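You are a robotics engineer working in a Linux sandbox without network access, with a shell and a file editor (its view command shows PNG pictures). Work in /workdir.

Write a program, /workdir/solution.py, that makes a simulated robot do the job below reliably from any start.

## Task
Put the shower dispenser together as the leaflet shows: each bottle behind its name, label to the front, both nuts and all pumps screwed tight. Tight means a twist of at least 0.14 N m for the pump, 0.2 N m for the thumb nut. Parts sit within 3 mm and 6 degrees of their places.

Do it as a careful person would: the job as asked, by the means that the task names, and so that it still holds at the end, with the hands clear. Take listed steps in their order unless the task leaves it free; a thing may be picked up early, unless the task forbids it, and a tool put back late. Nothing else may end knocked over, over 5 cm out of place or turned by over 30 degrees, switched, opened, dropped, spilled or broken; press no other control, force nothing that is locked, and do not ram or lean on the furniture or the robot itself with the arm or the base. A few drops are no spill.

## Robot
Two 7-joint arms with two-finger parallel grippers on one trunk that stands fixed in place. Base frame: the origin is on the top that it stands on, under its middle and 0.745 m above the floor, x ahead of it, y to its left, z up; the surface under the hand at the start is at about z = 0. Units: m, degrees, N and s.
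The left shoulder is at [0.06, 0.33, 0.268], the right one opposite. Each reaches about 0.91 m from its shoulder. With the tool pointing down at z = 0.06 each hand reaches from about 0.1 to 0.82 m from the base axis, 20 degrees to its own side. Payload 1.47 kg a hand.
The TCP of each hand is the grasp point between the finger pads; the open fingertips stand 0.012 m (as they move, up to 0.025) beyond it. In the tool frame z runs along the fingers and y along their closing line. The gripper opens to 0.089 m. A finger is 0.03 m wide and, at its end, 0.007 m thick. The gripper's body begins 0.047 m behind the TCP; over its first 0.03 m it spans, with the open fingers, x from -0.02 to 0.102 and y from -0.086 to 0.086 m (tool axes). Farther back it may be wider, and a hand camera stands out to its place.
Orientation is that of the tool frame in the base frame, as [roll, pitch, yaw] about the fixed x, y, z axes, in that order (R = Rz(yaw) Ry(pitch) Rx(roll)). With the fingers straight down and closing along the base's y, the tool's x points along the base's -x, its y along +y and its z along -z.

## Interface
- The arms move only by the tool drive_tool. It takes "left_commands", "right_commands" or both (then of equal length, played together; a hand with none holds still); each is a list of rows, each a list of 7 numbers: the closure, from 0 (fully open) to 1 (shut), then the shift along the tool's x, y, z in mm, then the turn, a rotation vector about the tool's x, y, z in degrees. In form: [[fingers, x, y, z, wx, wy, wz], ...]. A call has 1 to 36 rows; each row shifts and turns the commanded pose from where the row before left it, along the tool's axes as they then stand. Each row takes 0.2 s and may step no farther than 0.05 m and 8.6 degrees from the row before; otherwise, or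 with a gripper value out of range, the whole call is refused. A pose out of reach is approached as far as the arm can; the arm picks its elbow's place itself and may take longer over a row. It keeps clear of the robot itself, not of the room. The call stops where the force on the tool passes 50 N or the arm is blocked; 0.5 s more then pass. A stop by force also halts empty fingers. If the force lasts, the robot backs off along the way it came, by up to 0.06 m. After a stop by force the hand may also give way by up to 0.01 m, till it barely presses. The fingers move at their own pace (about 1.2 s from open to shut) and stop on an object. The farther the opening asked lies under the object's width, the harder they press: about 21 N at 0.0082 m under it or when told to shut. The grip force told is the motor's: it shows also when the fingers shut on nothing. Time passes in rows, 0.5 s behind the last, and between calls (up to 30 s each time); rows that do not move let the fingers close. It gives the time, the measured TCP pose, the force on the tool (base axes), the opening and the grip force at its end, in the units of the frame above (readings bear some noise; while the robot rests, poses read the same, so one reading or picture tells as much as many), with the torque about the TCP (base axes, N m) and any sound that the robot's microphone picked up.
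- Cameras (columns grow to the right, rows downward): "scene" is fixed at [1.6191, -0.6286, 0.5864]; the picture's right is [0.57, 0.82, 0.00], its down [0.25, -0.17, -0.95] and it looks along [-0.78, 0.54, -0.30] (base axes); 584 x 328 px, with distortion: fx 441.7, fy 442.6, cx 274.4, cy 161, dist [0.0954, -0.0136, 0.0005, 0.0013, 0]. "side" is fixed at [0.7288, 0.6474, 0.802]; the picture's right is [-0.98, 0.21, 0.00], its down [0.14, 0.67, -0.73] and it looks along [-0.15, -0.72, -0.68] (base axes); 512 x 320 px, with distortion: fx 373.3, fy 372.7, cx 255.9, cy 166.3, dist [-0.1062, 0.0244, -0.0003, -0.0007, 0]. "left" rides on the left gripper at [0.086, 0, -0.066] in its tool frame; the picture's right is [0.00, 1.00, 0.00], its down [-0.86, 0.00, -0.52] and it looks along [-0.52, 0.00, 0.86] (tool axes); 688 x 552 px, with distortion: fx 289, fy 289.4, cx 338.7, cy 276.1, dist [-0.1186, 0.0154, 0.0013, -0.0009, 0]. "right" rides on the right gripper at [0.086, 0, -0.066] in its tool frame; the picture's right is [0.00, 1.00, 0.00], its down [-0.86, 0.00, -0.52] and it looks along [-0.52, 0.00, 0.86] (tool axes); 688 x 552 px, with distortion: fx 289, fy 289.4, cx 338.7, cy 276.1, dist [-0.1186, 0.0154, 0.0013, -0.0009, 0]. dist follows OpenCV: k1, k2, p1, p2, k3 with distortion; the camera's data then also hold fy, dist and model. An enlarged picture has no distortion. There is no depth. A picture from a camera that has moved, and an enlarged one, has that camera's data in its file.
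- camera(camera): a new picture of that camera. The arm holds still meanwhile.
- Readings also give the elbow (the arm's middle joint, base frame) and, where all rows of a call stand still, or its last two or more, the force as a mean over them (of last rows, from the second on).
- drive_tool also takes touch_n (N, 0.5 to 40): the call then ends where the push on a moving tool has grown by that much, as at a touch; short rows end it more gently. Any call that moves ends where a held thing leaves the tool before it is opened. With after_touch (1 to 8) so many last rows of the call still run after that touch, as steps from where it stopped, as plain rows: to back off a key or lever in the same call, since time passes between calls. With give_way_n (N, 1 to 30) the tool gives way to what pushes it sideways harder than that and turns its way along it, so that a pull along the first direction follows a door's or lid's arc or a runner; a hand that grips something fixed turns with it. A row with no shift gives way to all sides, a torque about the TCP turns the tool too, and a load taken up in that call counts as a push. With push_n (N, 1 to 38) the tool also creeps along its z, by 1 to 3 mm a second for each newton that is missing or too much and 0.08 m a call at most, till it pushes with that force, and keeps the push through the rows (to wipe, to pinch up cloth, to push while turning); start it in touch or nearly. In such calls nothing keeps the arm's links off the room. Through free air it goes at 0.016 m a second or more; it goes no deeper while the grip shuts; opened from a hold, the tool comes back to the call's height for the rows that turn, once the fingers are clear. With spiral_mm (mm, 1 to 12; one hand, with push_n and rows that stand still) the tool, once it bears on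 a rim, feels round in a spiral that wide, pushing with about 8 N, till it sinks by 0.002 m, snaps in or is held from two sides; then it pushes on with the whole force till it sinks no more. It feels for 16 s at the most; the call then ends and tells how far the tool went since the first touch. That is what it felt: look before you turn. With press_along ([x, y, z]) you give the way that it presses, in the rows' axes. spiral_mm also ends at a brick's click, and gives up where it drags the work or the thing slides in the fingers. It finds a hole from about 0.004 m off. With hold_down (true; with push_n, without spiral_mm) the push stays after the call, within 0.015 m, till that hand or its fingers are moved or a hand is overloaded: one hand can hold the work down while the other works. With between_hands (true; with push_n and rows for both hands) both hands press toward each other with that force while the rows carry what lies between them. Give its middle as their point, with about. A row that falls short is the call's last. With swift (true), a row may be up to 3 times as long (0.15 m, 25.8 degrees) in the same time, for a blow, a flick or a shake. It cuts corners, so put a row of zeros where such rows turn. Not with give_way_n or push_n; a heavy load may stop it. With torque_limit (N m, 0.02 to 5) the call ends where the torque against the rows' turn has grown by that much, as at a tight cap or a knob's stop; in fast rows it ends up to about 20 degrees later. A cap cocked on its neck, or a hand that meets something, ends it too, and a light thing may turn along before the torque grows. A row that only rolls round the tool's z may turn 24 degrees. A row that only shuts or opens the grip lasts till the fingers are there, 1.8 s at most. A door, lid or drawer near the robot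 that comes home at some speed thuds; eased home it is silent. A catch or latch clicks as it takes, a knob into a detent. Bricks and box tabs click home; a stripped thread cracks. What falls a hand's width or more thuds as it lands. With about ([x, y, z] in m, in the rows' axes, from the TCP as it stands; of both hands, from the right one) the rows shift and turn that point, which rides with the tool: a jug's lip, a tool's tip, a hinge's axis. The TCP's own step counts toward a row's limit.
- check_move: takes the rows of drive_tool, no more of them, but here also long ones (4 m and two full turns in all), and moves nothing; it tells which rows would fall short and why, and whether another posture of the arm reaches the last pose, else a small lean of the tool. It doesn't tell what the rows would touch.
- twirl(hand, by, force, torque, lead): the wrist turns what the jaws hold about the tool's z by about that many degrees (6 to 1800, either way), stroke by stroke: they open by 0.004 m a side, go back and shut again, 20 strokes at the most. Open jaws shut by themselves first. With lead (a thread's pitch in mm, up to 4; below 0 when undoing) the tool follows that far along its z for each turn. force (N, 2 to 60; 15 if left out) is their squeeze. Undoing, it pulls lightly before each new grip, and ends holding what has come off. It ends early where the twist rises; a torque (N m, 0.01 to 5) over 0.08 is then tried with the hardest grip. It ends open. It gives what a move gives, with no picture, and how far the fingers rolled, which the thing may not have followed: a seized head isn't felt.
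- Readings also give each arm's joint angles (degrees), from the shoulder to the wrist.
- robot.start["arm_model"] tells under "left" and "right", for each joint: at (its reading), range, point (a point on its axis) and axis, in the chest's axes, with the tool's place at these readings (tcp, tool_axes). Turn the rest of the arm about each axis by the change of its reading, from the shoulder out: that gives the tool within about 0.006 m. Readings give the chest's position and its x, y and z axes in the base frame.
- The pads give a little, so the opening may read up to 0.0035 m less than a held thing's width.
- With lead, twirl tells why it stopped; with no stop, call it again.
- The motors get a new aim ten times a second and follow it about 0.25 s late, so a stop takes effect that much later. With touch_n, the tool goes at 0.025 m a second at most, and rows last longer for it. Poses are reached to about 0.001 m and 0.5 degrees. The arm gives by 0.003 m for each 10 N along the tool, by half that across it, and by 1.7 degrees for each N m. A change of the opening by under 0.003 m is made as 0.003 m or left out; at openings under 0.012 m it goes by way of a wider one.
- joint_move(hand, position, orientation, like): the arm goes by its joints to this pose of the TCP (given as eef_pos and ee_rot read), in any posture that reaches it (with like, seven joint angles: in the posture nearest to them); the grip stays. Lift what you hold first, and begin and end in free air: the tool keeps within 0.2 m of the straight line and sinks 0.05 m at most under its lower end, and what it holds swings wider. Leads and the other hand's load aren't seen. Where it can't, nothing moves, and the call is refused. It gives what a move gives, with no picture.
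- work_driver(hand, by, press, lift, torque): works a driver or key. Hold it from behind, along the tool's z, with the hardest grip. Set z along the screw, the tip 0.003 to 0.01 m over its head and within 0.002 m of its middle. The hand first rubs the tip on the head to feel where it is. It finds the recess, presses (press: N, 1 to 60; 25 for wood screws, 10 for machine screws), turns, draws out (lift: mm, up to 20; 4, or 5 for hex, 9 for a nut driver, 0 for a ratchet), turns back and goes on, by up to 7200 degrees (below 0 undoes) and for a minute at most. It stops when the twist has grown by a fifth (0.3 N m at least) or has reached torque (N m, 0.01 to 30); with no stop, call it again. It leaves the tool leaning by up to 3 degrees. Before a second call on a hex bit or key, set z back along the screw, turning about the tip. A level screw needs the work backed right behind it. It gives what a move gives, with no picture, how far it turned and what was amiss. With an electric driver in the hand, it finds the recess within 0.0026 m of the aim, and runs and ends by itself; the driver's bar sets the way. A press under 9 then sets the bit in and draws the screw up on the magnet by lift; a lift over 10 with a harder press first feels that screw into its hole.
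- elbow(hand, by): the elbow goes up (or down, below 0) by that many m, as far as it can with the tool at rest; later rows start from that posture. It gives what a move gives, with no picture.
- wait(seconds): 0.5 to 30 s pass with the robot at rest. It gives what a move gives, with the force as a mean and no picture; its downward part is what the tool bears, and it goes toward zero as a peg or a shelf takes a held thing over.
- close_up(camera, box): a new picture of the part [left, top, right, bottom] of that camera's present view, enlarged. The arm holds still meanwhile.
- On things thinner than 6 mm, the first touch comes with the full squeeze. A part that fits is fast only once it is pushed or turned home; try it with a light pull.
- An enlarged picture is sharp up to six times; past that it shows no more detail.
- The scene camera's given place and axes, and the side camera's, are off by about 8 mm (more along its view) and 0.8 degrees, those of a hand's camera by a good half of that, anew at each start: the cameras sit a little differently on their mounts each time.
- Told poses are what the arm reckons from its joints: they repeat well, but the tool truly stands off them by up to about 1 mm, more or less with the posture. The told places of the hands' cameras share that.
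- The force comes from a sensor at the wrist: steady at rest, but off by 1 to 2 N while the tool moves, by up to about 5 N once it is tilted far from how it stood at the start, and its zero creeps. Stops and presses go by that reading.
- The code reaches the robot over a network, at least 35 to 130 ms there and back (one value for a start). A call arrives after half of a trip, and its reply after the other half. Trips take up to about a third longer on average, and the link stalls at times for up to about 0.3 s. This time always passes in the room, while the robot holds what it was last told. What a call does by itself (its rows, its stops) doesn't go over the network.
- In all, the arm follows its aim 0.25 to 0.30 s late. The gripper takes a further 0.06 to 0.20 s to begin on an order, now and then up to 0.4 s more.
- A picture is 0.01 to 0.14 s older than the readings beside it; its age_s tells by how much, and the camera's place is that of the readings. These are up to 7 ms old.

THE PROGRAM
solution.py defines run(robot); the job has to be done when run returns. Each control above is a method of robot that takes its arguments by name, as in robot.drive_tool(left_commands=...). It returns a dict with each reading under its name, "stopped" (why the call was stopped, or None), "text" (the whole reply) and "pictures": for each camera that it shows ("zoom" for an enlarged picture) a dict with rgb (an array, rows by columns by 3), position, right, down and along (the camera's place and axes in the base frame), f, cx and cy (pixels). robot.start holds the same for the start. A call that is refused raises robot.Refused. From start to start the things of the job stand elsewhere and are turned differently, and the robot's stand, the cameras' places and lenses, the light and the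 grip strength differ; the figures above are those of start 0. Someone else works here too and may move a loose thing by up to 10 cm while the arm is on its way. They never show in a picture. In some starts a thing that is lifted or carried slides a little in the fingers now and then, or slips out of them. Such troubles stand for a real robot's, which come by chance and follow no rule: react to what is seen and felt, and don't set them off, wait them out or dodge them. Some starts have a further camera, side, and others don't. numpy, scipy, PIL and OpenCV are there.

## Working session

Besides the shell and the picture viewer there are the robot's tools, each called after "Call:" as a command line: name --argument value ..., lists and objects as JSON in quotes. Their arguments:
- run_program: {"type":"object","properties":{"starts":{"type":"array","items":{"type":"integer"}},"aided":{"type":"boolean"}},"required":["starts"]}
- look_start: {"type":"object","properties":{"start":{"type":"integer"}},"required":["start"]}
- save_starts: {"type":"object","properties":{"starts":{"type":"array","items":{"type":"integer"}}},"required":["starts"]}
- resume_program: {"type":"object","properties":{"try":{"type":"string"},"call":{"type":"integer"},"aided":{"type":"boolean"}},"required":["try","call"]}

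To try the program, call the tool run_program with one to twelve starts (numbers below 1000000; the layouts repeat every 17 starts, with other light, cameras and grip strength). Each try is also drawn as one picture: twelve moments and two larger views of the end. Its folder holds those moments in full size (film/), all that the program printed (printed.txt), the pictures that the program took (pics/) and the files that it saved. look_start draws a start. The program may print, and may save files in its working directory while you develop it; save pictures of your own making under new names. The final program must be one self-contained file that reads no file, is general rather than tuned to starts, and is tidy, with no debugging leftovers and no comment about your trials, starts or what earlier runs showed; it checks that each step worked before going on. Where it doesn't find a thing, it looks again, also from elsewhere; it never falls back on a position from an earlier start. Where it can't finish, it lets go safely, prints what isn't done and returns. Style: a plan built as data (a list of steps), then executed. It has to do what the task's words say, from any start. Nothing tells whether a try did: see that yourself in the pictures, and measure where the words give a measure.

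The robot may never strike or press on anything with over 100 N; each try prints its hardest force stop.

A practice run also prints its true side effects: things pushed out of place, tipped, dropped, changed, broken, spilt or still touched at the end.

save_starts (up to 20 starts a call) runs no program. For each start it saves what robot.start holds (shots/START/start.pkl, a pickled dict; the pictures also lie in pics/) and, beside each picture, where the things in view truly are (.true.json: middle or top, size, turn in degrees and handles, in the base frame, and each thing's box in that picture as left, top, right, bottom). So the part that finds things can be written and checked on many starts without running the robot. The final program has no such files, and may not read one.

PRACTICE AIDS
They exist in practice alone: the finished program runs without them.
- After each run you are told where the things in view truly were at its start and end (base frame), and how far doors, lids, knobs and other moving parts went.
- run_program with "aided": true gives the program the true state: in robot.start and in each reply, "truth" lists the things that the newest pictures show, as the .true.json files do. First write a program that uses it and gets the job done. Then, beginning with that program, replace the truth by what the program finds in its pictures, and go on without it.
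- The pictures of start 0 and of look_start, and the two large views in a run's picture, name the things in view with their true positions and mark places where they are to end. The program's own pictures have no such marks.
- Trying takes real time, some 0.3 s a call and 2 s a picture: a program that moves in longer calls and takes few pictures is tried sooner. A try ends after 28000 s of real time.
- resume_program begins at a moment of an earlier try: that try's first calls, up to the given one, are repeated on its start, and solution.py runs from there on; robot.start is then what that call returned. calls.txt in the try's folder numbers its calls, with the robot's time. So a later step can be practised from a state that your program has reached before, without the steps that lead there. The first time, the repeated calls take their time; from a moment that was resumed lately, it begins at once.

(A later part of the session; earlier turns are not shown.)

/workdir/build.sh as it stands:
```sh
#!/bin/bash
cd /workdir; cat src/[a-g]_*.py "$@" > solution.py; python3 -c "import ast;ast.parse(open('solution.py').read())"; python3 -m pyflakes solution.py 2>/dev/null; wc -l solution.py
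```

```bash
cd /workdir && cat src/e_bench.py
```

```text
# ---------------------------------------------------------------- where everything is

BOTTLES = {"shampoo bottle": "orange", "shower gel bottle": "green", "hand soap bottle": "blue"}
NUTS = ("thumb nut 1", "thumb nut 2")
PUMPS = ("pump 1", "pump 2", "pump 3")

LEVEL = (0.01, 0.01, 0.0005, 0, 0, 8)
STANDING = (0.01, 0.01, 0.003, 0, 0, 8)
FREE = (0.01, 0.01, 0.01, 8, 8, 8)
ON_MOUNT = (0.005, 0.005, 0.005, 0.5, 0.5, 0.5)
IN_FINGERS = (0.0015, 0.0015, 0.006, 1.5, 1.5, 1.5)

LYING = (0.01, 0.01, 0.002, 2, 2, 8)
SETTLED = (0.002, 0.002, 0.0005, 1, 1, 3)
ZOOMS = {"bottle": 1, "bar": 1, "nut": 3, "pump": 2}


def yaws(step, span=360, spin=0, tip=0):
    """Rotation vectors of a part that is spun about its axis, tipped over, and turned to each yaw."""
    angles = [(yaw, tip, spin) for yaw in range(0, span, step)]
    return Rotation.from_euler("ZYZ", angles, degrees=True).as_rotvec(degrees=True)


# The ways in which each kind comes to rest, the proper one first: its heart's height over the board, and its turns.
RESTS = {
    "bottle": [(0.06, yaws(15, 90)), (BOTTLE_HALF, yaws(15, tip=90))],
    "bar": [(BAR_REST + 0.005, yaws(5, 180)), (0.005, yaws(5, 180))],
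    "nut": [(0.009, yaws(360)), (0.007, yaws(360, tip=180)), (NUT_RADIUS, yaws(30, tip=90)), (0.0114, yaws(30, tip=42))],
    "pump": [(RACK_TOP + 0.015, yaws(20)), (0.016, yaws(20, spin=60, tip=90)), (0.016, yaws(20, spin=-60, tip=90))],
}


def upside_down(height):
    return pose((0, 0, height), (180, 0, 0))


def heart(part):
    return apply(part.frame, HEARTS[part.kind])


def fallen(part):
    return part.kind != "bar" and tilt(part.frame) > 25


def overturned(part):
    return part.kind == "nut" and tilt(part.frame) > 135


def resting(kind, frame):
    """A pose of the same attitude that has the part's heart over the origin and its lowest point at its height."""
    lowest = apply(frame, np.vstack(SHAPES[kind].pieces))[:, 2].min()
    return pose(-np.r_[apply(frame, HEARTS[kind])[:2], lowest]) @ frame


class Bench:
    """What is known of the holder and the parts; a part that is lost has no frame."""

    def __init__(self):
        self.holder = Part("holder", "holder", "black")
        self.parts = {name: Part(name, "bottle", colour) for name, colour in BOTTLES.items()}
        self.parts["locking bar"] = Part("locking bar", "bar", "steel")
        self.parts.update({name: Part(name, "nut", "brass") for name in NUTS})
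        self.parts.update({name: Part(name, "pump", "black") for name in PUMPS})
        self.pockets, self.fitted, self.fixtures = {}, set(), []
        self.holder_in_doubt = False

    @property
    def known(self):
        return [part for part in (self.holder, *self.parts.values()) if part.frame is not None]

    def obstacles(self, without=None):
        mast = Box(np.eye(4), (-0.1, -0.05, 0), (0.125, 0.05, 0.6))
        if not self.fixtures:
            return [mast, Box(np.eye(4), (-1, -1, -0.1), (1, 1, 0.27))]
        return [mast, *self.fixtures, *[box for part in self.known if part is not without
                                        for box in solids(part.kind, part.frame)]]

    def spot_holder(self, views):
        """The holder's rough pose, front and back not told apart, or None."""
        spots = pairs(np.arange(0.15, 0.85, 0.015), np.arange(-0.6, 0.6, 0.015), BOARD_TOP + HEARTS["holder"][2])
        best, found = 0.45, None
        for frame in candidates(views, self.holder, spots, yaws(10, 180), (0.008, 0.008, 0, 0, 0, 5), 4):
            for view in views:
                trial = replace(self.holder, frame=frame)
                match = fit([view], {trial: LEVEL}, reaches=(10, 8, 5, 3))[trial]
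                match *= in_sight(view, apply(trial.frame, PROBES["holder"][0]), []).mean()
                if match > best:
                    best, found = match, trial.frame
        return found

    def calibrate(self, views):
        """Learn each camera's colours and true place from the holder, and read its name plates."""
        board = apply(self.holder.frame, pairs((-0.075, -0.065, 0.065, 0.08, 0.095), np.linspace(-0.13, 0.13, 27), 0))
        lenses = list(dict.fromkeys(view.lens for view in views))
        for lens in lenses:
            lens.board = np.median(np.vstack([sample(view.rgb, view.pixels(board))[in_sight(view, board, [])]
                                              for view in views if view.lens is lens] + [lens.board]), axis=0)
        for reaches in ((12, 8, 5), (4, 3, 2, 2)):
            match = fit(views, {self.holder: LEVEL, **dict.fromkeys(lenses, ON_MOUNT)}, reaches=reaches)
            for view in views:
                view.renew()
        return match[self.holder] > 0.7 and self.read_plates(views)

    def read_plates(self, views):
        """The name plates mark the holder's front, and each has the colour of its bottle."""
        readings = []
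        for frame in (self.holder.frame, self.holder.frame @ pose(turn=(0, 0, 180))):
            facing = [view for view in views if apply(inverse(frame), view.frame[:3, 3])[0] > 0.06]
            plates = [apply(frame, block((0.0315, y - 0.024, 0.018), (0.0315, y + 0.024, 0.026), 0.004)) for y in POCKET_YS]
            for names in permutations(BOTTLES) if facing else ():
                shown = [max(sample(view.map(BOTTLES[name]), view.pixels(plate)).mean() for view in facing)
                         for name, plate in zip(names, plates)]
                readings.append((np.mean(shown), frame, names))
        shown, frame, names = max(readings, key=lambda reading: reading[0], default=(-1, None, None))
        if shown < 0.1:
            return False
        self.holder.frame, self.pockets = frame, dict(zip(names, POCKET_YS))
        self.fixtures = [Box(frame, (-1, -1, -0.1), (1, 1, -BOARD_TOP)), Box(frame, (-0.1, -0.36, -0.1), (0.19, 0.36, 0)),
                         Box(frame, (-0.5, -0.5, 0), (-0.125, 0.5, 0.20)), Box(frame, (-0.5, -0.5, 0), (-0.19, 0.5, 0.28))]
        return True

    def spots(self, part, heights):
        """Places where the part's heart may be, away from other things of its colour."""
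        step = 0.012 if part.kind == "bottle" else 0.006
        grid = np.meshgrid(np.arange(-0.2, 0.28, step), np.arange(-0.5, 0.5, step), heights)
        spots = apply(self.holder.frame, np.stack(grid, axis=-1).reshape(-1, 3))
        for other in self.known:
            if other is not part and other.colour == part.colour:
                for box in solids(other.kind, other.frame):
                    spots = spots[box.distance(spots) > 0.01]
        return spots

    def best_fit(self, part, views, frames, spread=None):
        """Fit the part from each of the poses; gives how well the best one does, and where it ends."""
        best = (0, None)
        for frame in frames:
            trial = replace(part, frame=frame)
            if part.kind == "bar" and tilt(frame) > 90:
                trial.frame = frame @ upside_down(BAR_THICK)
            if part.kind == "bottle":
                self.turn_to_label(trial, views)
            score = fit(views, {trial: spread or (LYING if tilt(frame) > 2 else STANDING)}, self.known)[trial]
            if score > 0.55 and not any(other.kind == part.kind and norm(heart(other) - heart(trial)) < 0.015
                                        for other in self.known):
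                best = max(best, (score + likeness(views, trial, trial.frame[None])[0], trial.frame),
                           key=lambda result: result[0])
        return best

    def find(self, part, views, hints=(), any_rest=False):
        """Search the views for a part that stands or, if allowed for, has fallen; tells whether it was found."""
        part.frame, frames = None, list(hints)
        spread = (0.005, 0.005, 0, 0, 0, 3 if part.kind == "bar" else 10)
        for height, turns in RESTS[part.kind][:None if any_rest else 1]:
            frames += candidates(views, part, self.spots(part, height), turns, spread, 3)
        score, frame = self.best_fit(part, views, frames)
        if any_rest and score < 1.45:
            spots, turns = self.spots(part, np.arange(0, 0.16, 0.008)), Rotation.random(500, random_state=0)
            frames = candidates(views, part, spots, turns.as_rotvec(degrees=True), (0.005,) * 3 + (12,) * 3, 8)
            askew = self.best_fit(part, views, frames + [frame] * (frame is not None), FREE)
            if askew[0] > score + 0.05:
                score, frame = askew
        part.frame = frame if score > 1.05 else None
        return score > 1.05

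    def turn_to_label(self, bottle, views):
        """Turn a bottle's frame to the face that bears the label; tells whether that face is sure."""
        faces, marks = [bottle.frame @ pose(turn=(0, 0, angle)) for angle in (0, 90, 180, 270)], []
        others = [other for other in self.known if other.name != bottle.name]
        for face in faces:
            label = apply(face, block((BOTTLE_HALF, -0.012, 0.045), (BOTTLE_HALF, 0.012, 0.075), 0.008))
            total, weight = 0, 0
            for view in views:
                way, seen = view.frame[:3, 3] - label.mean(axis=0), in_sight(view, label, others)
                slant = way @ face[:3, 0] / norm(way)
                if slant > 0.22 and seen.mean() > 0.5:
                    pale, own = (sample(view.map(colour), view.pixels(label[seen])) for colour in ("pale", bottle.colour))
                    total, weight = total + np.median(pale - own) * slant ** 2, weight + slant ** 2
            marks.append(total / weight if weight else np.nan)
        second, first = np.argsort(np.nan_to_num(marks, nan=0.3))[-2:]
        bottle.frame = faces[first]
        return marks[first] > 0.5 or (np.isnan(marks[first]) and marks[second] < 0.1)

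    def settle(self, views):
        """Fit the lenses and everything found to all the views at once, and note where the rack is."""
        lenses = dict.fromkeys((view.lens for view in views), ON_MOUNT)
        spreads = {part: LEVEL if part.kind != "pump" else STANDING for part in self.known}
        fit(views, {**spreads, **lenses}, self.known, reaches=(3, 2, 2))
        for names, axis in ((NUTS, 1), (PUMPS, 0)):
            frames = sorted((self.parts[name].frame for name in names),
                            key=lambda frame: (inverse(self.holder.frame) @ frame)[axis, 3])
            for name, frame in zip(names, frames):
                self.parts[name].frame = frame
        for part in self.parts.values():
            part.home = part.frame
        first, _, last = (self.parts[name].frame[:3, 3] for name in PUMPS)
        middle, line = (first + last) / 2 - UP * RACK_TOP, last - first
        self.fixtures += solids("rack", upright(middle, bearing(line) + 90))

    def lose(self, part, where=None):
        part.last_seen, part.frame = part.frame if where is None else where, None
        self.fitted.discard(part)

    def recheck(self, part, views, spread=None):
        """Fit a part afresh from where it should be; gives the share of its edges that match."""
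        trial, others = replace(part), [other for other in self.known if other is not part]
        match = fit(views, {trial: spread or (LEVEL if tilt(part.frame) < 2 else SETTLED)}, others)[trial]
        part.frame = trial.frame if match > 0.35 else part.frame
        return match

    def disturbed(self, part, views):
        """The loose parts round this one that the views do not show where they were."""
        return [other for other in self.known[1:] if other is not part and other not in self.fitted
                and norm((heart(other) - heart(part))[:2]) < 0.16 and self.recheck(other, views) < 0.4]

    def move_holder(self, frame):
        for part in self.fitted:
            part.frame = frame @ inverse(self.holder.frame) @ part.frame
        self.holder.frame = frame

    def follow_holder(self, views):
        """Take up a small shift of the holder, as these views see it."""
        trial, parts = replace(self.holder), self.known[1:]
        match = fit(views, {trial: (0.002, 0.002, 0.0003, 0, 0, 0.4)}, parts, reaches=(5, 3, 2))[trial]
        if match > 0.6:
            self.move_holder(trial.frame)
        elif match < 0.45 and sum(len(Edges(view, trial, parts, 2).points) for view in views) > 40:
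            self.holder_in_doubt = True
            raise Setback("the holder is not where it was seen")

    def regain_holder(self, views):
        """Find the holder again after it has been moved."""
        for frame in (self.holder.frame, self.spot_holder(views)):
            if frame is None:
                continue
            if abs(wrap(heading(frame) - heading(self.holder.frame))) > 90:
                frame = frame @ pose(turn=(0, 0, 180))
            trial, before = replace(self.holder, frame=frame), self.holder.frame
            self.move_holder(frame)
            self.holder_in_doubt = fit(views, {trial: LEVEL}, self.known[1:])[trial] < 0.65
            self.move_holder(before if self.holder_in_doubt else trial.frame)
            if not self.holder_in_doubt:
                return
        raise Setback("the holder is not to be found")

    def in_fingers(self, part, view, tool):
        """Fit a held part, which may have slid along the fingers."""
        trials = [replace(part, frame=pose(tool[:3, 2] * slide) @ part.frame)
                  for slide in (0, 0.003, -0.003, 0.006, 0.009, 0.012)]
        matches = [fit([view], {trial: IN_FINGERS}, reaches=(8, 6, 4, 3, 2))[trial] for trial in trials]
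        best = int(np.argmax(np.array(matches) - 0.01 * np.arange(len(trials))))
        if matches[best] > 0.45:
            part.frame = trials[best].frame

    def bottle_under(self, pump):
        pocket = POCKET_YS[PUMPS.index(pump.name)]
        return next(self.parts[name] for name, y in self.pockets.items() if y == pocket)

    def follow_neck(self, pump, view):
        """A bottle has some play in its pocket, so see where the neck for this pump is."""
        bottle = self.bottle_under(pump)
        neck = replace(bottle, kind="neck")
        others = [other for other in self.known if other is not bottle]
        if fit([view], {neck: (0.002, 0.002, 0.0005, 0, 0, 0)}, others, reaches=(6, 4, 3, 2))[neck] > 0.5:
            bottle.frame = neck.frame

    def goal(self, part):
        """Where a part belongs; for a nut or a pump, where it rests on the start of its thread."""
        holder = self.holder.frame
        if part.kind == "bottle":
            return holder @ pose((0, self.pockets[part.name], BASE_TOP))
        if part.kind == "bar":
            return holder @ pose((0, 0, POST_TOP))
        thread = THREADS[part.kind]
        if part.kind == "nut":
            return holder @ pose((0, POST_YS[NUTS.index(part.name)], POST_TOP + BAR_THICK + thread.depth))
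        seat = apply(self.bottle_under(part).frame, (0, 0, COLLAR_SEAT + thread.depth))
        return upright(seat, heading(holder) + wrap(thread.travel))

    def in_place(self, part):
        miss = inverse(self.goal(part)) @ part.frame
        depth = THREADS[part.kind].depth if part.kind in THREADS else 0
        turn = wrap(2 * heading(miss)) / 2 if part.kind == "bar" else heading(miss)
        return (norm(miss[:2, 3]) < 0.004 and -depth - 0.003 < miss[2, 3] < 0.003 and tilt(miss) < 5
                and (abs(turn) < 8 or part.kind == "nut" or part.screwed > 0))

    def screwed_down(self, part):
        height = part.frame[2, 3] - self.goal(part)[2, 3] + THREADS[part.kind].depth
        return self.in_place(part) and height < 0.0025

    def free_spots(self, part):
        """Bare places on the board, the nearest to the part first."""
        spots = apply(self.holder.frame, pairs(np.arange(-0.05, 0.16, 0.04), np.arange(-0.32, 0.22, 0.04), 0))
        boxes = self.obstacles(without=part) + solids("bar", self.parts["locking bar"].home)
        room = np.array(list(product(*[np.linspace(-0.04, 0.04, 5)] * 2, (0.008, 0.015, 0.03, 0.06, 0.1))))
        spots = [spot for spot in spots if clearance(room + spot, boxes) > 0.005]
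        return [pose(spot) for spot in sorted(spots, key=lambda spot: norm(spot - heart(part)))]

    def next_places(self, part):
        """Where the part is to go next: to its goal or, if it has fallen, somewhere to stand."""
        if not fallen(part):
            return [self.goal(part)]
        return [self.goal(part), part.home] if part.kind == "pump" else self.free_spots(part)[:3]

    def resting_places(self, part):
        """Poses that have room for the part in the attitude in which it rests now."""
        if part.kind in ("bar", "pump") and not fallen(part):
            return [part.home]
        boxes, places = self.obstacles(without=part) + solids("bar", self.parts["locking bar"].home), []
        for spot, turn in product(self.free_spots(part), (0,) if overturned(part) else range(0, 360, 30)):
            frame = spot @ pose(turn=(0, 0, turn)) @ resting(part.kind, part.frame)
            points = apply(frame, outline(part.kind))
            points[:, 2] = np.maximum(points[:, 2], BOARD_TOP + 0.015)
            places += [frame] * (clearance(points, boxes) > 0.012)
        return places
```

```bash
cd /workdir && cat src/d_sight.py
```

```text
# ---------------------------------------------------------------- what things look like

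def drum(radius, low, high):
    return np.vstack([ring(radius, low), ring(radius, high)])


def brick(low, high, rounding=0.0):
    corners = np.array(list(product(*zip(np.add(low, rounding), np.subtract(high, rounding)))))
    ball = np.array([way for way in product((-1, 0, 1), repeat=3) if any(way)], float)
    ball *= rounding / np.linalg.norm(ball, axis=1, keepdims=True)
    return np.unique((corners[:, None] + ball).reshape(-1, 3).round(6), axis=0)


def along(loop, spacing):
    """Evenly spaced points round a loop, and its direction at each."""
    sides = np.roll(loop, -1, axis=0) - loop
    lengths = np.linalg.norm(sides, axis=1) + 1e-12
    ends = np.cumsum(lengths)
    marks = (np.arange(max(8, ends[-1] // spacing)) + 0.5) / max(8, ends[-1] // spacing) * ends[-1]
    side = np.searchsorted(ends, marks)
    ways = sides[side] / lengths[side, None]
    return loop[side] + ways * (marks - ends[side] + lengths[side])[:, None], ways


class Shape:
    """Convex pieces that make the silhouette, and rims: flat loops, each running anticlockwise
    round what has its colour. Glossy faces, given as planes, mirror their surroundings at a slant."""

    def __init__(self, pieces, rims=(), silhouette=True, glossy=()):
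        self.pieces, self.rims, self.silhouette, self.glossy = pieces, rims, silhouette, np.reshape(glossy, (-1, 4))
        faces = [np.unique(ConvexHull(piece).equations.round(6), axis=0) for piece in pieces]
        self.planes, self.firsts = np.vstack(faces), np.cumsum([0] + [len(face) for face in faces[:-1]])

    def blocks(self, eye, points, limit):
        """Whether the rays from the eye through the points enter the shape before this share of the way."""
        gap = -(self.planes[:, :3] @ eye + self.planes[:, 3]) - 0.0005
        rate = (points - eye) @ self.planes[:, :3].T + 1e-12
        enter = np.maximum.reduceat(np.where(rate < 0, gap / rate, 0), self.firsts, axis=1)
        leave = np.minimum.reduceat(np.where(rate > 0, gap / rate, limit), self.firsts, axis=1)
        return (enter < np.minimum(leave, limit)).any(axis=1)

    def edges(self, seen_from):
        """Points, directions and colour of the edges that show, given the shape's pose in a camera's frame."""
        eye = inverse(seen_from)[:3, 3]
        spacing = max(norm(eye) / 80, 0.0015)
        slant = (self.glossy[:, :3] @ eye + self.glossy[:, 3]) / norm(eye)
        mirrors = self.glossy[(slant > -0.02) & (slant < 0.2)]
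        for piece in self.pieces if self.silhouette else ():
            local = apply(seen_from, piece)
            if local[:, 2].min() > 0.01:
                flat = (local[:, :2] / local[:, 2:]).astype(np.float32)
                points, ways = along(piece[cv2.convexHull(flat, clockwise=True, returnPoints=False)[:, 0]], spacing)
                keep = ~self.blocks(eye, points, 9) & (points @ mirrors[:, :3].T + mirrors[:, 3] < -0.0052).all(axis=1)
                yield points[keep], ways[keep], None
        for rim in self.rims:
            way = eye - rim.loop.mean(axis=0)
            if way @ rim.facing > 0.2 * norm(way):
                points, ways = along(rim.loop, spacing)
                keep = ~self.blocks(eye, points, 0.99)
                yield points[keep], ways[keep], rim.colour


@dataclass(frozen=True)
class Rim:
    loop: np.ndarray
    facing: tuple = (0, 0, 1)
    colour: str = None


LABEL = np.array([(BOTTLE_HALF, y, z) for y, z in ((-0.019, 0.039), (0.019, 0.039), (0.019, 0.094), (-0.019, 0.094))])
BAR_FACE = np.array([(x, y, 1) for x, y in ((-1, -1), (1, -1), (1, 1), (-1, 1))]) * (*BAR_HALF, BAR_THICK)
BAR_HOLES = [ring(0.014, BAR_THICK) + (0, y, 0) for y in POCKET_YS] + [ring(0.0036, BAR_THICK) + (0, y, 0) for y in POST_YS]
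NECK = drum(NECK_RADIUS, BOTTLE_SHOULDER, BOTTLE_TOP)
MOUTH = Rim(ring(MOUTH_RADIUS, BOTTLE_TOP), colour="dark")

SHAPES = {
    "holder": Shape([brick((-BASE_HALF[0], -BASE_HALF[1], 0), (*BASE_HALF, BASE_TOP), 0.002),
                     *[brick((-POCKET_HALF, y - POCKET_HALF, 0), (POCKET_HALF, y + POCKET_HALF, POCKET_TOP))
                       for y in POCKET_YS]]),
    "neck": Shape([NECK], [MOUTH]),
    "bottle": Shape([brick((-BOTTLE_HALF, -BOTTLE_HALF, 0), (BOTTLE_HALF, BOTTLE_HALF, BOTTLE_SHOULDER), 0.0048), NECK],
                    [MOUTH, Rim(LABEL, (1, 0, 0), "pale")],
                    glossy=[(x, y, 0, -BOTTLE_HALF) for x, y in ((1, 0), (-1, 0), (0, 1), (0, -1))]),
    "bar": Shape([brick((-BAR_HALF[0], -BAR_HALF[1], 0), (*BAR_HALF, BAR_THICK))],
                 [Rim(BAR_FACE), *[Rim(hole[::-1]) for hole in BAR_HOLES]], silhouette=False),
    "nut": Shape([drum(NUT_RADIUS, 0.005, NUT_HEIGHT), drum(0.007, 0, 0.005)],
                 [Rim(ring(0.003, NUT_HEIGHT), colour="dark"), Rim(ring(0.003, 0)[::-1], (0, 0, -1), "dark")]),
    "pump": Shape([drum(COLLAR_RADIUS, 0, COLLAR_HEIGHT), drum(0.005, COLLAR_HEIGHT, 0.026),
                   drum(HEAD_RADIUS, 0.026, PUMP_TOP), brick((0, -0.004, 0.032), (NOZZLE_REACH, 0.004, 0.038), 0.001)]),
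}

# Hues as (red - green, green - blue) over brightness, in light that makes the work board grey.
HUES = {"orange": (0.63, 0.55), "green": (-0.56, 0.32), "blue": (-0.33, -0.58), "brass": (0.27, 0.72)}


@dataclass(eq=False)
class Part:
    name: str
    kind: str
    colour: str
    frame: np.ndarray = None
    last_seen: np.ndarray = None
    home: np.ndarray = None
    screwed: float = 0.0


class Lens:
    """How a hand camera truly sits on its mount, and how it renders the work board's colour."""

    def __init__(self):
        self.frame = np.eye(4)
        self.board = np.array([133.0, 120.0, 100.0])


class View:
    """One picture of a hand camera."""

    def __init__(self, picture, arm):
        self.rgb, self.lens = cv2.GaussianBlur(picture["rgb"].astype(np.float32), (0, 0), 0.7), arm.lens
        axes = Rotation.from_matrix(np.array([picture["right"], picture["down"], picture["along"]]).T)
        self.told = pose(picture["position"], axes.as_rotvec(degrees=True))
        self.focal = np.array([picture["f"], picture.get("fy", picture["f"])])
        self.centre = np.array([picture["cx"], picture["cy"]])
        self.distortion = picture.get("dist", [0] * 5)
        self.hand = [apply(arm.tool, piece) for piece in hand_pieces(arm.opening)]
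        self.maps, self.clear = {}, self.beside_hand()

    def renew(self):
        """Take up what has been learnt about the lens."""
        self.maps, self.clear = {}, self.beside_hand()

    @property
    def frame(self):
        return self.told @ self.lens.frame

    def project(self, local):
        """Pixels of points in the camera's frame; those beside or behind it land far outside."""
        depth = np.maximum(local[..., 2], np.hypot(local[..., 0], local[..., 1]) / 2.2 + 1e-9)
        x, y = local[..., 0] / depth, local[..., 1] / depth
        k1, k2, p1, p2, k3 = self.distortion
        r = x * x + y * y
        gain = 1 + r * (k1 + r * (k2 + r * k3))
        bent = [x * gain + 2 * p1 * x * y + p2 * (r + 2 * x * x), y * gain + p1 * (r + 2 * y * y) + 2 * p2 * x * y]
        return np.where(depth[..., None] > local[..., 2:], -1000, np.stack(bent, -1) * self.focal + self.centre)

    def pixels(self, points):
        return self.project(apply(inverse(self.frame), points))

    def beside_hand(self):
        """An image that is 1 where the hand does not hide the scene."""
        clear = np.zeros(self.rgb.shape[:2], np.float32)
        clear[3:-3, 3:-3] = 1
        for piece in self.hand:
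            pixels = self.pixels(piece)
            pixels = pixels[pixels[:, 0] > -1000]
            if len(pixels) > 2:
                cv2.fillConvexPoly(clear, cv2.convexHull(pixels.astype(np.int32)), 0)
        return cv2.erode(clear, np.ones((5, 5)))

    def map(self, colour):
        """An image that is about 1 where the picture has this colour and lower elsewhere."""
        if colour not in self.maps:
            red, green, blue = cv2.split(self.rgb / self.lens.board.astype(np.float32))
            level = (red + green + blue) / 3 + 0.05
            warm, yellow = (red - green) / level, (green - blue) / level
            if colour in HUES:
                image = 1 - np.hypot(warm - HUES[colour][0], yellow - HUES[colour][1]) / 0.6
            elif colour == "black":
                image = 1.35 * (1 - np.minimum(level, 1.5)) - 1.5 * np.maximum(np.hypot(warm, yellow + 0.07) - 0.15, 0)
            elif colour == "steel":
                image = 0.3 + 0.5 * level - 4 * np.minimum(np.hypot(warm + 0.06, yellow + 0.16), 0.3)
            elif colour == "pale":
                image = 1 - np.hypot(warm + 0.03, yellow + 0.08) / 0.6 + 0.7 * np.minimum(level - 1, 0)
            else:
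                image = -np.log(level + 0.2)
            self.maps[colour] = image.astype(np.float32)
        return self.maps[colour]


def sample(image, pixels):
    """Values of an image at any array of pixels; 0 outside it."""
    flat = np.ascontiguousarray(pixels, np.float32).reshape(-1, 2)
    grid = np.resize(flat, (len(flat) // 1000 + 1, 1000, 2)) if len(flat) else np.zeros((1, 1, 2), np.float32)
    values = cv2.remap(image, grid, None, cv2.INTER_LINEAR).reshape(-1, *image.shape[2:])
    return values[:len(flat)].reshape(*pixels.shape[:-1], *image.shape[2:])


def in_sight(view, points, others):
    """Which points are in the picture and hidden neither by the hand nor by other parts."""
    seen = sample(view.clear, view.pixels(points)) > 0.99
    for other in others:
        into = inverse(other.frame)
        seen[seen] = ~SHAPES[other.kind].blocks(apply(into, view.frame[:3, 3]), apply(into, points[seen]), 0.995)
    return seen


# ---------------------------------------------------------------- fitting shapes to pictures

def steepest(fall, steps, near, width):
    """For each row, the place and height of the best peak of fall that is close to near."""
    peaks = (fall[:, 1:-1] >= fall[:, :-2]) & (fall[:, 1:-1] > fall[:, 2:])
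    best = np.argmax(fall[:, 1:-1] * peaks / (1 + ((steps[1:-1] - near) / width) ** 2), axis=1)
    before, peak, after = (fall[np.arange(len(best)), best + k] for k in range(3))
    place = steps[1 + best] + 0.25 * np.clip((after - before) / (2 * peak - before - after + 1e-6), -1, 1)
    return place, peak * peaks[np.arange(len(best)), best]


def find_edges(view, pixels, normals, colour, reach):
    """How far out along the normals the colour ends, and how sure that is."""
    def across(offsets):
        return pixels[:, None] + normals[:, None] * offsets[..., None]

    steps = np.arange(-reach - 1, reach + 1.1, 0.5)
    clear = sample(view.clear, across(steps)) > 0.99
    fall = sample(view.map(colour), across(steps - 1)) - sample(view.map(colour), across(steps + 1))
    rough, contrast = steepest(fall * clear, steps, 0, reach)
    close = np.arange(-2, 2.1, 0.5)
    change = sample(view.rgb, across(rough[:, None] + close - 0.7)) - sample(view.rgb, across(rough[:, None] + close + 0.7))
    fine, sharp = steepest((change * change[:, 3:6].sum(axis=1, keepdims=True)).sum(axis=2), close, 0, 2)
    return rough + fine * (sharp > 0), np.clip(contrast / 0.2 - 0.25, 0, 1) * np.where(sharp > 0, 1, 0.3)


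class Edges:
    """Points on the edges that a part should show in a view, and how far off the picture has them."""

    def __init__(self, view, part, others, reach):
        seen_from = inverse(view.frame) @ part.frame
        others = [other for other in others if other is not part]
        found = [np.zeros((0, 9))]
        for points, ways, colour in SHAPES[part.kind].edges(seen_from):
            keep = in_sight(view, apply(part.frame, points), others)
            points, ways = points[keep], ways[keep]
            pixels = view.project(apply(seen_from, points))
            normals = (view.project(apply(seen_from, points + 1e-4 * ways)) - pixels) @ [[0, 1], [-1, 0]]
            normals /= np.linalg.norm(normals, axis=1, keepdims=True) + 1e-12
            found.append(np.column_stack([points, pixels, normals,
                                          *find_edges(view, pixels, normals, colour or part.colour, reach)]))
        found = np.vstack(found)
        self.points, self.pixels, self.normals = found[:, :3], found[:, 3:5], found[:, 5:7]
        self.miss, self.weight = found[:, 7], found[:, 8]
        local = apply(seen_from, self.points)
        slope = np.stack([((view.project(local + 1e-5 * axis) - self.pixels) * self.normals).sum(axis=1) / 1e-5
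                          for axis in np.eye(3)], axis=1)
        own = slope @ seen_from[:3, :3]
        self.by_part = np.hstack([rate @ part.frame[:3, :3].T for rate in (own, np.radians(np.cross(self.points, own)))])
        self.by_lens = -np.c_[slope, np.radians(np.cross(local, slope))]


def poses(positions, turns):
    out = np.tile(np.eye(4), (len(turns), 1, 1))
    out[:, :3, :3], out[:, :3, 3] = Rotation.from_rotvec(turns, degrees=True).as_matrix(), positions
    return out


def nudged(frame, changes):
    """The frame, shifted and turned on the spot by each of the changes."""
    return poses(frame[:3, 3] + changes[:, :3], changes[:, 3:]) @ pose(-frame[:3, 3]) @ frame


def fit(views, spreads, others=(), reaches=(8, 5, 3, 2, 2)):
    """Move parts and lenses, each by about its spread (three shifts, three turns, in the base's axes) at
    most, until the parts' edges lie on those in the views. Gives for each part the share of its edges that do."""
    bodies = list(spreads)
    parts = [body for body in bodies if isinstance(body, Part)]
    starts, scale = [body.frame for body in bodies], np.concatenate([spreads[body] for body in bodies]) + 1e-9
    for reach in reaches:
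        edges = {(view, part): Edges(view, part, others, reach) for view, part in product(views, parts)}
        slopes = np.vstack([np.hstack([edge.by_part * (body is part) + edge.by_lens * (body is view.lens)
                                       for body in bodies]) for (view, part), edge in edges.items()]) * scale
        miss, weight = (np.concatenate([getattr(edge, key) for edge in edges.values()]) for key in ("miss", "weight"))
        strayed = np.concatenate([np.r_[(body.frame - start)[:3, 3], turn_of(body.frame @ inverse(start))]
                                  for start, body in zip(starts, bodies)]) / scale * (scale > 1e-8)
        step = np.zeros(len(scale))
        for _ in range(6):
            trust = 0.3 * weight / (1 + ((miss - slopes @ step) / (0.25 * reach)) ** 2)
            step = np.linalg.solve(slopes.T @ (slopes * trust[:, None]) + np.eye(len(scale)),
                                   slopes.T @ (trust * miss) - strayed)
        for body, change in zip(bodies, (step * scale).reshape(-1, 6)):
            body.frame = nudged(body.frame, change[None])[0]
    matched = {part: np.concatenate([edges[view, part].weight * (np.abs(edges[view, part].miss) < 1.3) for view in views])
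               for part in parts}
    return {part: float(shares.sum() / (len(shares) + 3)) for part, shares in matched.items()}


# ---------------------------------------------------------------- searching

def pairs(xs, ys, z):
    return np.array([(x, y, z) for x, y in product(xs, ys)])


# For each kind: points inside it, which show its colour from every side, and points round it.
PROBES = {
    "holder": (pairs((-0.036, 0, 0.036), np.linspace(-0.13, 0.13, 7), 0.01),
               np.vstack([pairs((-0.065, 0.065), np.linspace(-0.13, 0.13, 5), 0),
                          pairs((-0.035, -0.02, 0.02, 0.035), (-0.16, 0.16), 0)])),
    "bottle": (np.vstack([block((-0.021, -0.021, 0.005), (0.021, 0.021, 0.1), 0.035), ring(0.009, 0.127, 8)]),
               np.vstack([ring(0.046, 0.02, 8), ring(0.046, 0.09, 8), ring(0.024, 0.13, 8)])),
    "bar": (np.vstack([pairs((-0.018, 0.018), np.linspace(-0.13, 0.13, 8), 0.005),
                       pairs((0,), (-0.1, -0.035, 0.035, 0.1), 0.005)]),
            np.vstack([pairs((-0.032, 0.032), np.linspace(-0.13, 0.13, 5), 0.005),
                       pairs((-0.005, 0.005), (-0.148, *POCKET_YS, 0.148), 0.005)])),
    "nut": (np.vstack([ring(0.009, 0.007, 6), ring(0.009, 0.014, 6)]), ring(0.02, 0.01, 10)),
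    "pump": (np.vstack([ring(0.013, 0.003, 6), ring(0.013, 0.013, 6), ring(0.008, 0.037, 6),
                        pairs(np.linspace(0.016, 0.03, 6), (0,), 0.035)]),
             np.vstack([ring(0.025, 0.008, 8), ring(0.02, 0.035, 8)[1:], ring(0.01, -0.012, 4)])),
}
HEARTS = {"holder": (0, 0, 0.01), "bottle": (0, 0, 0.06), "bar": (0, 0.035, 0.005), "nut": (0, 0, 0.009),
          "pump": (0, 0, 0.015)}


def coloured(views, colour, points):
    """For each point, the share of the views in which it lies on this colour."""
    hits, looks = 0, 0.4
    for view in views:
        pixels = view.pixels(points)
        seen = sample(view.clear, pixels)
        hits, looks = hits + seen * np.clip(sample(view.map(colour), pixels) / 0.3 - 1.2, 0, 1), looks + seen
    return hits / looks


def likeness(views, part, frames):
    """For each pose, how well the part's colour fills its shape and no more than that."""
    scores = []
    for batch in np.array_split(frames, len(frames) // 5000 + 1):
        inside, outside = (coloured(views, part.colour, probes @ batch[:, :3, :3].swapaxes(1, 2) + batch[:, None, :3, 3])
                           for probes in PROBES[part.kind])
        scores.append(inside.mean(axis=1) - 0.6 * outside.mean(axis=1))
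    return np.concatenate(scores)


def candidates(views, part, spots, turns, spread, count):
    """The likeliest poses of a part that has its heart near one of the spots and about one of the turns."""
    centred = inverse(pose(HEARTS[part.kind]))
    shares = coloured(views, part.colour, spots)
    spots = spots[np.argsort(-shares)[:min(np.count_nonzero(shares > 0.3), 60000 // len(turns))]]
    frames = poses(np.repeat(spots, len(turns), axis=0), np.tile(turns, (len(spots), 1)))
    scores = likeness(views, part, frames @ centred) if len(frames) else np.zeros(0)
    chance, found = np.random.default_rng(0), []
    while len(found) < count and scores.max(initial=0) > 0.15:
        best = frames[np.argmax(scores)]
        alike = np.einsum("nij,ij->n", frames[:, :3, :3], best[:3, :3]) > 2.2
        scores[(np.linalg.norm(frames[:, :3, 3] - best[:3, 3], axis=1) < 0.025) & alike] = 0
        for shrink in (1, 0.7, 0.5, 0.35, 0.25):
            changes = chance.normal(size=(150, 6)) * spread * shrink
            likeliest = np.argsort(-likeness(views, part, nudged(best, changes) @ centred))[:10]
            best = nudged(best, changes[likeliest].mean(axis=0, keepdims=True))[0]
        found.append(best @ centred)
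    return found
```

```bash
cd /workdir && cat t11.py t13.py dev_drop.py dev_log.py dev_noscrew.py falls.py ed1.py; ls runs | tail -20
```

```text
"""planner offline: staged fall states from logs"""
from vh import *
import pickle
class Rob:
    start=pickle.load(open('/workdir/shots/0/start.pkl','rb')); Refused=Exception
def job_at(R,c):
    J=Job.__new__(Job); J.link=Link(Rob); B=J.bench=R.bench(c); J.hands=Hands(J.link,B)
    B0=R.bench(R.tagged('take')[0]); f=B.holder.frame
    for n,p in B.parts.items(): p.home=B0.parts[n].frame
    B.fixtures=[Box(f,(-1,-1,-.1),(1,1,-BOARD_TOP)),Box(f,(-.1,-.36,-.1),(.19,.36,0)),Box(f,(-.5,-.5,0),(-.125,.5,.2)),Box(f,(-.5,-.5,0),(-.19,.5,.28))]
    first,_,last=(B.parts[n].home[:3,3] for n in PUMPS); middle,line=(first+last)/2-UP*RACK_TOP,last-first
    B.fixtures+=solids("rack",upright(middle,np.degrees(np.arctan2(line[1],line[0]))+90))
    return J
def say(J,p,g):
    if g is None: return 'NONE'
    k=p.frame@g.hold; a=g.arm
    dirn=lambda t: round(wrap(np.degrees(np.arctan2(t[1,2],t[0,2]))-a.azimuth(t[:3,3])))
    return f"{a.name[0]} cost {g.cost:.1f} goal tilt {tilt(g.goal):.0f} at {(inverse(J.bench.holder.frame)@g.goal)[:2,3]*1000} lean {leant(k):.0f}@{dirn(k)}->{leant(g.place):.0f}@{dirn(g.place)} spare {a.spare_reach(k):.2f} {a.spare_reach(g.place):.2f}"
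def chain(J,p,verbose=True):
    H=J.hands
    for i in range(7):
        t0=time.process_time(); g=H.best_grasp(p,J.bench.next_places(p))
        if g and not fallen(p):
            if verbose: print('    final',say(J,p,g))
            return i
        if not g or g.cost>EASY: g=H.shifting_grasp(p,g.cost-2 if g else np.inf) or g
        if verbose: print('   ',say(J,p,g),g and g.width,round(time.process_time()-t0),'s')
        if g is None: return -1
        p.frame=g.goal
    return -1
if __name__=='__main__':
  for run,name,c in [('026_start0','hand soap bottle',97),('026_start0','thumb nut 1',151),('026_start0','pump 1',283),('026_start3','shower gel bottle',93),('026_start3','thumb nut 1',158),('026_start3','pump 3',377),('026_start6','pump 2',258),('026_start8','thumb nut 2',186),('026_start8','pump 1',220),('026_start10','shampoo bottle',70),('026_start10','shower gel bottle',136),('026_start10','hand soap bottle',157),('026_start10','thumb nut 1',239)]:
    R=Run(run); c=min(k for k in R.L if k>=c); J=job_at(R,c); p=J.bench.parts[name]
    print(run,name,(inverse(J.bench.holder.frame)@p.frame)[:3,3]*1000,round(tilt(p.frame))); chain(J,p)
from t11 import *
import sys
from collections import Counter
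def why(J,p):
    B=J.bench; out=[]
    for (awk,hold,w),arm in product(holds_of(p,True),J.hands.arms):
        pick=p.frame@off_the_floor(p,hold,w); pts=hand_above_tips(w+HANDLES[p.kind].play)
        if leant(pick)>66 or not(arm.reaches(pick) and arm.reaches(raised(pick,.15))): continue
        boxes=J.hands.obstacles(arm,p,True)
        allp=np.vstack([apply(raised(backed(pick,b),u),pts) for b,u in PICK_PATH]+[arm.forearm_points(pick)])
        m=min([(clearance(allp,[bx]),i) for i,bx in enumerate(boxes)]); bx=boxes[m[1]]
        out.append((round(m[0]*1000),arm.name[0],(apply(inverse(B.holder.frame),(bx.low+bx.high)/2)*1000).round().astype(int).tolist()))
    if not out: return 'NOREACH'
    best=max(out)
    if best[0]<=2: return f'NOPICK {best}'
    if not fallen(p): return 'NOPLACE-standing'
    lies=p.frame; costs=[]
    for f in list(B.resting_places(p))[::3]:
        p.frame=f; g=J.hands.best_grasp(p,B.next_places(p)[:2]); costs.append(g.cost if g else 99)
    p.frame=lies
    return f'pick {sorted(set(o[1] for o in out if o[0]>2))} places {len(costs)} best {np.sort(costs)[:3]}'
seed=int(sys.argv[1]); N=int(sys.argv[2]); rng=np.random.default_rng(seed); res=Counter()
runs=['025_start21','025_start22','025_start23','025_start27','025_start28','025_start29','025_start31','026_start0','026_start3','026_start8']
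RR={r:Run(r) for r in runs}
names=list(BOTTLES)+['locking bar']+list(NUTS)+list(PUMPS)
kinds=sys.argv[3:] or ['bottle','bar','nut','pump']
for i in range(N):
    R=RR[runs[i%len(runs)]]; J=job_at(R,R.tagged('take')[0]); B=J.bench
    name=rng.choice([n for n in names if B.parts[n].kind in kinds]); p=B.parts[name]
    for n in names[:names.index(name)]: B.parts[n].frame=B.goal(B.parts[n]); B.fitted.add(B.parts[n])
    boxes=B.obstacles(p); way=(B.goal(p)-p.frame)[:2,3]
    for _ in range(200):
        sd={'bottle':.05,'bar':.012,'nut':.035,'pump':.06}[p.kind]
        xy=p.home[:2,3]+way/norm(way)*rng.uniform(0,.1 if p.kind!='bar' else .05)+rng.normal(size=2)*sd
        if p.kind=='bar': f=upright(np.r_[xy,BOARD_TOP+(0 if abs(apply(inverse(p.home),np.r_[xy,0])[0])>.04 else .012)],heading(p.home)+rng.normal()*6)
        else:
            tip={'bottle':90,'pump':96,'nut':rng.choice([180,180,180,90,42,0])}[p.kind]; spin={'bottle':0,'nut':0,'pump':rng.choice([65,-65])}[p.kind]
            f=pose(np.r_[xy,BOARD_TOP])@resting(p.kind,pose(turn=Rotation.from_euler('ZYZ',[rng.uniform(0,360),tip,spin],degrees=True).as_rotvec(degrees=True)))
        pts=apply(f,outline(p.kind)); pts[:,2]=np.maximum(pts[:,2],BOARD_TOP+.002)
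        if clearance(pts,boxes)>.001: break
    p.frame=f; rel=inverse(B.holder.frame)@f; t0=time.process_time(); k=chain(J,p,False); res[p.kind[:3],k]+=1
    if k<0: print(why(J,p),R.name[-7:],name,rel[:2,3]*1000,'axis',rel[:3,2]*10,'->',round(tilt(p.frame)),'moved' if p.frame is not f else '',round(time.process_time()-t0),flush=True)
print(sorted(res.items()))


# ==== dev only: stage falls by opening the fingers on the way
DROP = {"bottle": 0.45, "bar": 0.6, "nut": 0.7, "pump": 0.5}
_carry = Hands.carry; _dropped = set(); _rng = [None]
def _staged(self):
    grasp = self.grasp; arm = grasp.arm
    if _rng[0] is None: _rng[0] = np.random.default_rng(int(abs(arm.link.robot.start["left_eef_pos"][0] * 1e4 + arm.link.robot.start["right_eef_pos"][1] * 1e6)))
    if grasp.part.name in _dropped: return _carry(self)
    _dropped.add(grasp.part.name)
    if _rng[0].random() > DROP[grasp.part.kind]: return _carry(self)
    share = _rng[0].uniform(0.15, 0.8); calls = [0]; plain = arm.drive
    def drive(rows, **o):
        calls[0] += 1
        if calls[0] != 2: return plain(rows, **o)
        k = int(share * len(rows)); wide = float(1 - (HANDLES[grasp.part.kind].width + 0.008) / FULL_OPENING)
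        rows = np.array(rows[:k + 3], float)
        commands = [[1.0 if i < k else wide, *(row[:3] * 1000).tolist(), *row[3:].tolist()] for i, row in enumerate(rows)][-36:]
        arm.run("drive_tool", **{f"{arm.name}_commands": commands})
        del arm.drive
        arm.grip(HANDLES[grasp.part.kind].width + 0.012); arm.grip()
        print("STAGED FALL of", grasp.part.name, np.round(arm.position, 3).tolist())
        return "the held thing left the tool"
    arm.drive = drive
    try: return _carry(self)
    finally: arm.__dict__.pop("drive", None)
Hands.carry = _staged
ATTEMPTS = 5
_carry_out = carry_out
def carry_out(job, title, *a):
    ok = _carry_out(job, title, *a)
    if not ok: print("GAVE UP", title)
    return ok or title.startswith("find") is False


# ==== dev only
import json as _json, traceback as _tb, time as _time, sys as _sys, pickle as _pk
_count = [0]; _truth = [None]; _job = [None]
_act = Link.act
def _callers():
    f = _sys._getframe(2); out = []
    while f:
        if f.f_code.co_name not in ("look", "_logged", "run", "act", "wrapped"): out.append(f.f_code.co_name)
        if len(out) == 2: break
        f = f.f_back
    return "<".join(out)
def _logged(self, control, **arguments):
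    _count[0] += 1
    log = open("log.txt", "a")
    try:
        r = _act(self, control, **arguments)
    except Setback as s:
        print(_count[0], control, "REFUSED", s, file=log); raise
    h = arguments.get("hand") or arguments.get("camera") or ("left" if "left_commands" in arguments else "right")
    if r.get("pictures"):
        tag = _callers(); _truth[0] = r.get("truth")
        b = _job[0].bench
        with open("truth.jsonl", "a") as f:
            f.write(_json.dumps({"call": _count[0], "tag": tag, "cams": list(r["pictures"]), "cam": h, "truth": r.get("truth"),
                "state": {k: v for k, v in self.state.items() if k.startswith(h)},
                "lens": {a.name: [a.lens.frame, a.lens.board] for a in _job[0].hands.arms},
                "parts": {p.name: p.frame for p in b.known}, "pockets": b.pockets}, default=lambda o: np.asarray(o).tolist()) + "\n")
        print(_count[0], control, h, tag, file=log)
    elif h + "_eef_pos" in r:
        ex = [x for x in r["text"].split("\n") if not x.startswith(("t:", "left_", "right_", "chest", "left joints", "right joints"))]
        rows = arguments.get(h + "_commands", [])
        opts = {k: (np.round(np.array(v, float), 2).tolist()) for k, v in arguments.items() if not k.endswith("_commands") and k not in ("hand", "position", "orientation", "like")}
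        print(_count[0], "%.0f" % r.get("t", 0), h[0], control[:5], len(rows), opts or "", r[h + "_eef_pos"], r[h + "_ee_rot"], "F", r[h + "_contact_force"], "M", r[h + "_moment"],
              "op", r[h + "_opening"], r[h + "_finger_force"], "j", [round(x) for x in r[h + "_joint angles"]][::2], " | ".join(ex), file=log)
        if "leant" in r["text"] or "thud" in r["text"] or "crack" in r["text"]: print("NOTE", " | ".join(ex)[:150])
    return r
Link.act = _logged
_print = print
def print(*a, **k):
    if "file" not in k:
        _print(*a, file=open("log.txt", "a"))
        a = (f"[{_count[0]}]",) + a
    _print(*a, **k)
def _note(*a): _print("  #", *a, file=open("log.txt", "a"))
def _d(a, b):
    d = inverse(a) @ b; return np.round(np.r_[d[:3, 3] * 1000, turn_of(d)], 1).tolist()
_fit = fit; _last = [None]
def fit(*a, **k):
    r = _fit(*a, **k); _last[0] = {p.name: round(m, 2) for p, m in r.items()}; return r
def _wrap(cls, name, part_of):
    inner = getattr(cls, name)
    def wrapped(self, *a, **k):
        p = part_of(self, a); before = p.frame
        try: r = inner(self, *a, **k)
        except Setback: _note(name, p.name, "SETBACK", _last[0]); raise
        _note(name, p.name, r if r is None or isinstance(r, (bool, np.bool_)) else round(r, 2), _last[0],
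              _d(before, p.frame) if before is not None and p.frame is not None else None if p.frame is None else ("at", _d(self.holder.frame, p.frame)))
        return r
    setattr(cls, name, wrapped)
_wrap(Bench, "recheck", lambda s, a: a[0]); _wrap(Bench, "in_fingers", lambda s, a: a[0]); _wrap(Bench, "find", lambda s, a: a[0])
_wrap(Bench, "follow_holder", lambda s, a: s.holder); _wrap(Bench, "follow_neck", lambda s, a: s.bottle_under(a[0])); _wrap(Bench, "calibrate", lambda s, a: s.holder)
_init = Job.__init__
def _i(self, robot): _job[0] = self; _init(self, robot)
Job.__init__ = _i
def _titled(title, action):
    def go(job, *a):
        _note("STEP", title); action(job, *a)
        if title.startswith("screw"): _note("turned", round(job.bench.parts[a[0]].screwed))
    return go
PLAN = [(s[0], _titled(s[0], s[1]), *s[2:]) for s in PLAN]
_run = run
def run(robot):
    t0 = _time.time()
    try:
        _run(robot)
    except Exception:
        print(_tb.format_exc())
    b = _job[0].bench
    for p in b.known[1:]: _note("end", p.name, _d(b.holder.frame, p.frame))
    print("real time", round(_time.time() - t0), "cpu", round(_time.process_time()), "turned", [round(p.screwed) for p in b.parts.values() if p.screwed])
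PLAN = [s for s in PLAN if s[1] is not Job.screw]
import sys,re
for run in sys.argv[1:]:
    print('=====',run); on=False; last=None; n=0
    for l in open(f'runs/{run}/log.txt'):
        l=l.rstrip(); m=re.match(r'(\d+) ',l)
        if m: n=int(m.group(1))
        if 'STAGED' in l or 'left the tool;' in l and m: on=True; cur=None
        if l.startswith('  # STEP'):
            t=l[9:]
            if on and cur is None: cur=t
            elif on and t!=cur: on=False; print('   -> next step at',n)
            continue
        if not on or m or l.startswith('NOTE heard') or 'left the tool' in l: continue
        if 'follow_holder' in l: continue
        l=re.sub(r"\{'[^']*': ([\d.]+)\}",r'\1',l).replace('  # ','').replace(', ',' ').replace('.0 ',' ').replace('-0 ','0 ')
        l=re.sub(r'^(stand|set|lay) [^:]*:','!!',l)
        if l!=last: print(n,l[:130])
        last=l
import re
def sub(f, a, b):
    s = open(f).read(); assert s.count(a) == 1, (f, s.count(a), a[:60]); open(f, 'w').write(s.replace(a, b))
def cut(f, a, z, b):
    s = open(f).read(); assert s.count(a) == 1, (f, s.count(a), a[:60]); i = s.index(a); j = s.index(z, i) if z else len(s); open(f, 'w').write(s[:i] + b + s[j:])
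023_start0
024_start0
025_start20
025_start21
025_start22
025_start23
025_start24
025_start25
025_start26
025_start27
025_start28
025_start29
025_start30
025_start31
026_start0
026_start10
026_start15
026_start3
026_start6
026_start8
```

```bash
cd /workdir && sed -e "s|^    if k<0: print(why|    if k<0: pickle.dump((R.name,name,f),open(f'v/case_{seed}_{i}.pk','wb'))\n    if k<0: print(i,why|" t13.py > t14.py && tail -4 t14.py && sed -n 1,40p vh.py && cp solution.py v/sol_planner.py && ./build.sh dev_log.py && grep -n "solution\|src/" vh.py
```

```text
    p.frame=f; rel=inverse(B.holder.frame)@f; t0=time.process_time(); k=chain(J,p,False); res[p.kind[:3],k]+=1
    if k<0: pickle.dump((R.name,name,f),open(f'v/case_{seed}_{i}.pk','wb'))
    if k<0: print(i,why(J,p),R.name[-7:],name,rel[:2,3]*1000,'axis',rel[:3,2]*10,'->',round(tilt(p.frame)),'moved' if p.frame is not f else '',round(time.process_time()-t0),flush=True)
print(sorted(res.items()))
"""offline harness: loads sources, rebuilds Views and bench state from saved runs (020+)"""
import re,json,glob,os,sys,types,time,numpy as np,cv2,dd
sys.modules['vhG']=types.ModuleType('vhG'); G=sys.modules['vhG'].__dict__
for f in sorted(glob.glob('/workdir/src/[a-g]_*.py')): exec(compile(open(f).read(),f,'exec'),G)
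globals().update({k:v for k,v in G.items() if not k.startswith('__')})
np.set_printoptions(precision=1,suppress=True,linewidth=200)
def true_frame(t):
    c=np.array(t["centre"],float); yaw=t["yaw"]-90; z=t["foot_top_z"][0]
    if t["name"]=="pump": return upright((c[0],c[1],t["foot_top_z"][1]-PUMP_TOP),yaw)@pose((-0.0077,0,0))
    return upright((c[0],c[1],z),yaw)
class FArm: pass
class Run:
    def __init__(s,run):
        s.name=run; s.L={d['call']:d for d in dd.load(run)}; s._v={}
    def view(s,c):
        if c not in s._v:
            d=s.L[c]; h=d['cam']; a=FArm(); st=d['state']; a.lens=Lens(); a.lens.frame=np.array(d['lens'][h][0]); a.lens.board=np.array(d['lens'][h][1])
            a.tool=pose(st[h+'_eef_pos'],Rotation.from_euler('xyz',st[h+'_ee_rot'],degrees=True).as_rotvec(degrees=True)); a.opening=st[h+'_opening']
            pic=dd.pic(d['file']); v=View(pic,a); v.raw=pic['rgb']; v.tool=a.tool; v.d=d; s._v[c]=v
        return s._v[c]
    def views(s,a,b): return [s.view(c) for c in s.L if a<=c<=b]
    def tagged(s,t): return [c for c,d in s.L.items() if t in d['tag']]
    def bench(s,c):
        d=s.L[c]; b=Bench(); b.pockets=d['pockets']
        for n,f in d['parts'].items(): (b.holder if n=='holder' else b.parts[n]).frame=np.array(f)
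        return b
    def truth(s,c,name): return [t for t in s.L[c]['truth'] or [] if t['name'] in name]
def err(f,t):
    d=inverse(t)@f; return np.r_[d[:3,3]*1000,turn_of(d)]
def draw(view,parts,scene=(),scale=2,box=None,reach=3,found=True):
    im=cv2.resize(view.raw[:,:,::-1],None,fx=scale,fy=scale,interpolation=cv2.INTER_CUBIC)
    allp=[]
    for p in parts:
        e=Edges(view,p,scene,reach); allp+=[view.pixels(apply(p.frame,[HEARTS.get(p.kind,(0,0,0))]))[0]]
        for px,n,m,w in zip(e.pixels,e.normals,e.miss,e.weight):
            q=(px+.5)*scale-.5; cv2.circle(im,tuple(int(x) for x in np.round(q*8)),8,(0,255,255),-1,cv2.LINE_AA,3)
            if w>.3 and found:
                q=(px+n*m+.5)*scale-.5; cv2.circle(im,tuple(int(x) for x in np.round(q*8)),6,(0,0,255),-1,cv2.LINE_AA,3)
    if box and len(allp):
        c=np.clip(np.mean(allp,0)*scale,box//2,np.array(im.shape[1::-1])-box//2).astype(int); im=im[c[1]-box//2:c[1]+box//2,c[0]-box//2:c[0]+box//2]
1818 solution.py
4:for f in sorted(glob.glob('/workdir/src/[a-g]_*.py')): exec(compile(open(f).read(),f,'exec'),G)
```

```bash
cd /workdir && (OMP_NUM_THREADS=1 nohup nice -n 15 sh -c 'python3 t14.py 1 60 pump nut; python3 t14.py 2 30 bottle' > v/mc1.txt 2>&1 &) ; sleep 2; echo started
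```

```text
started
```

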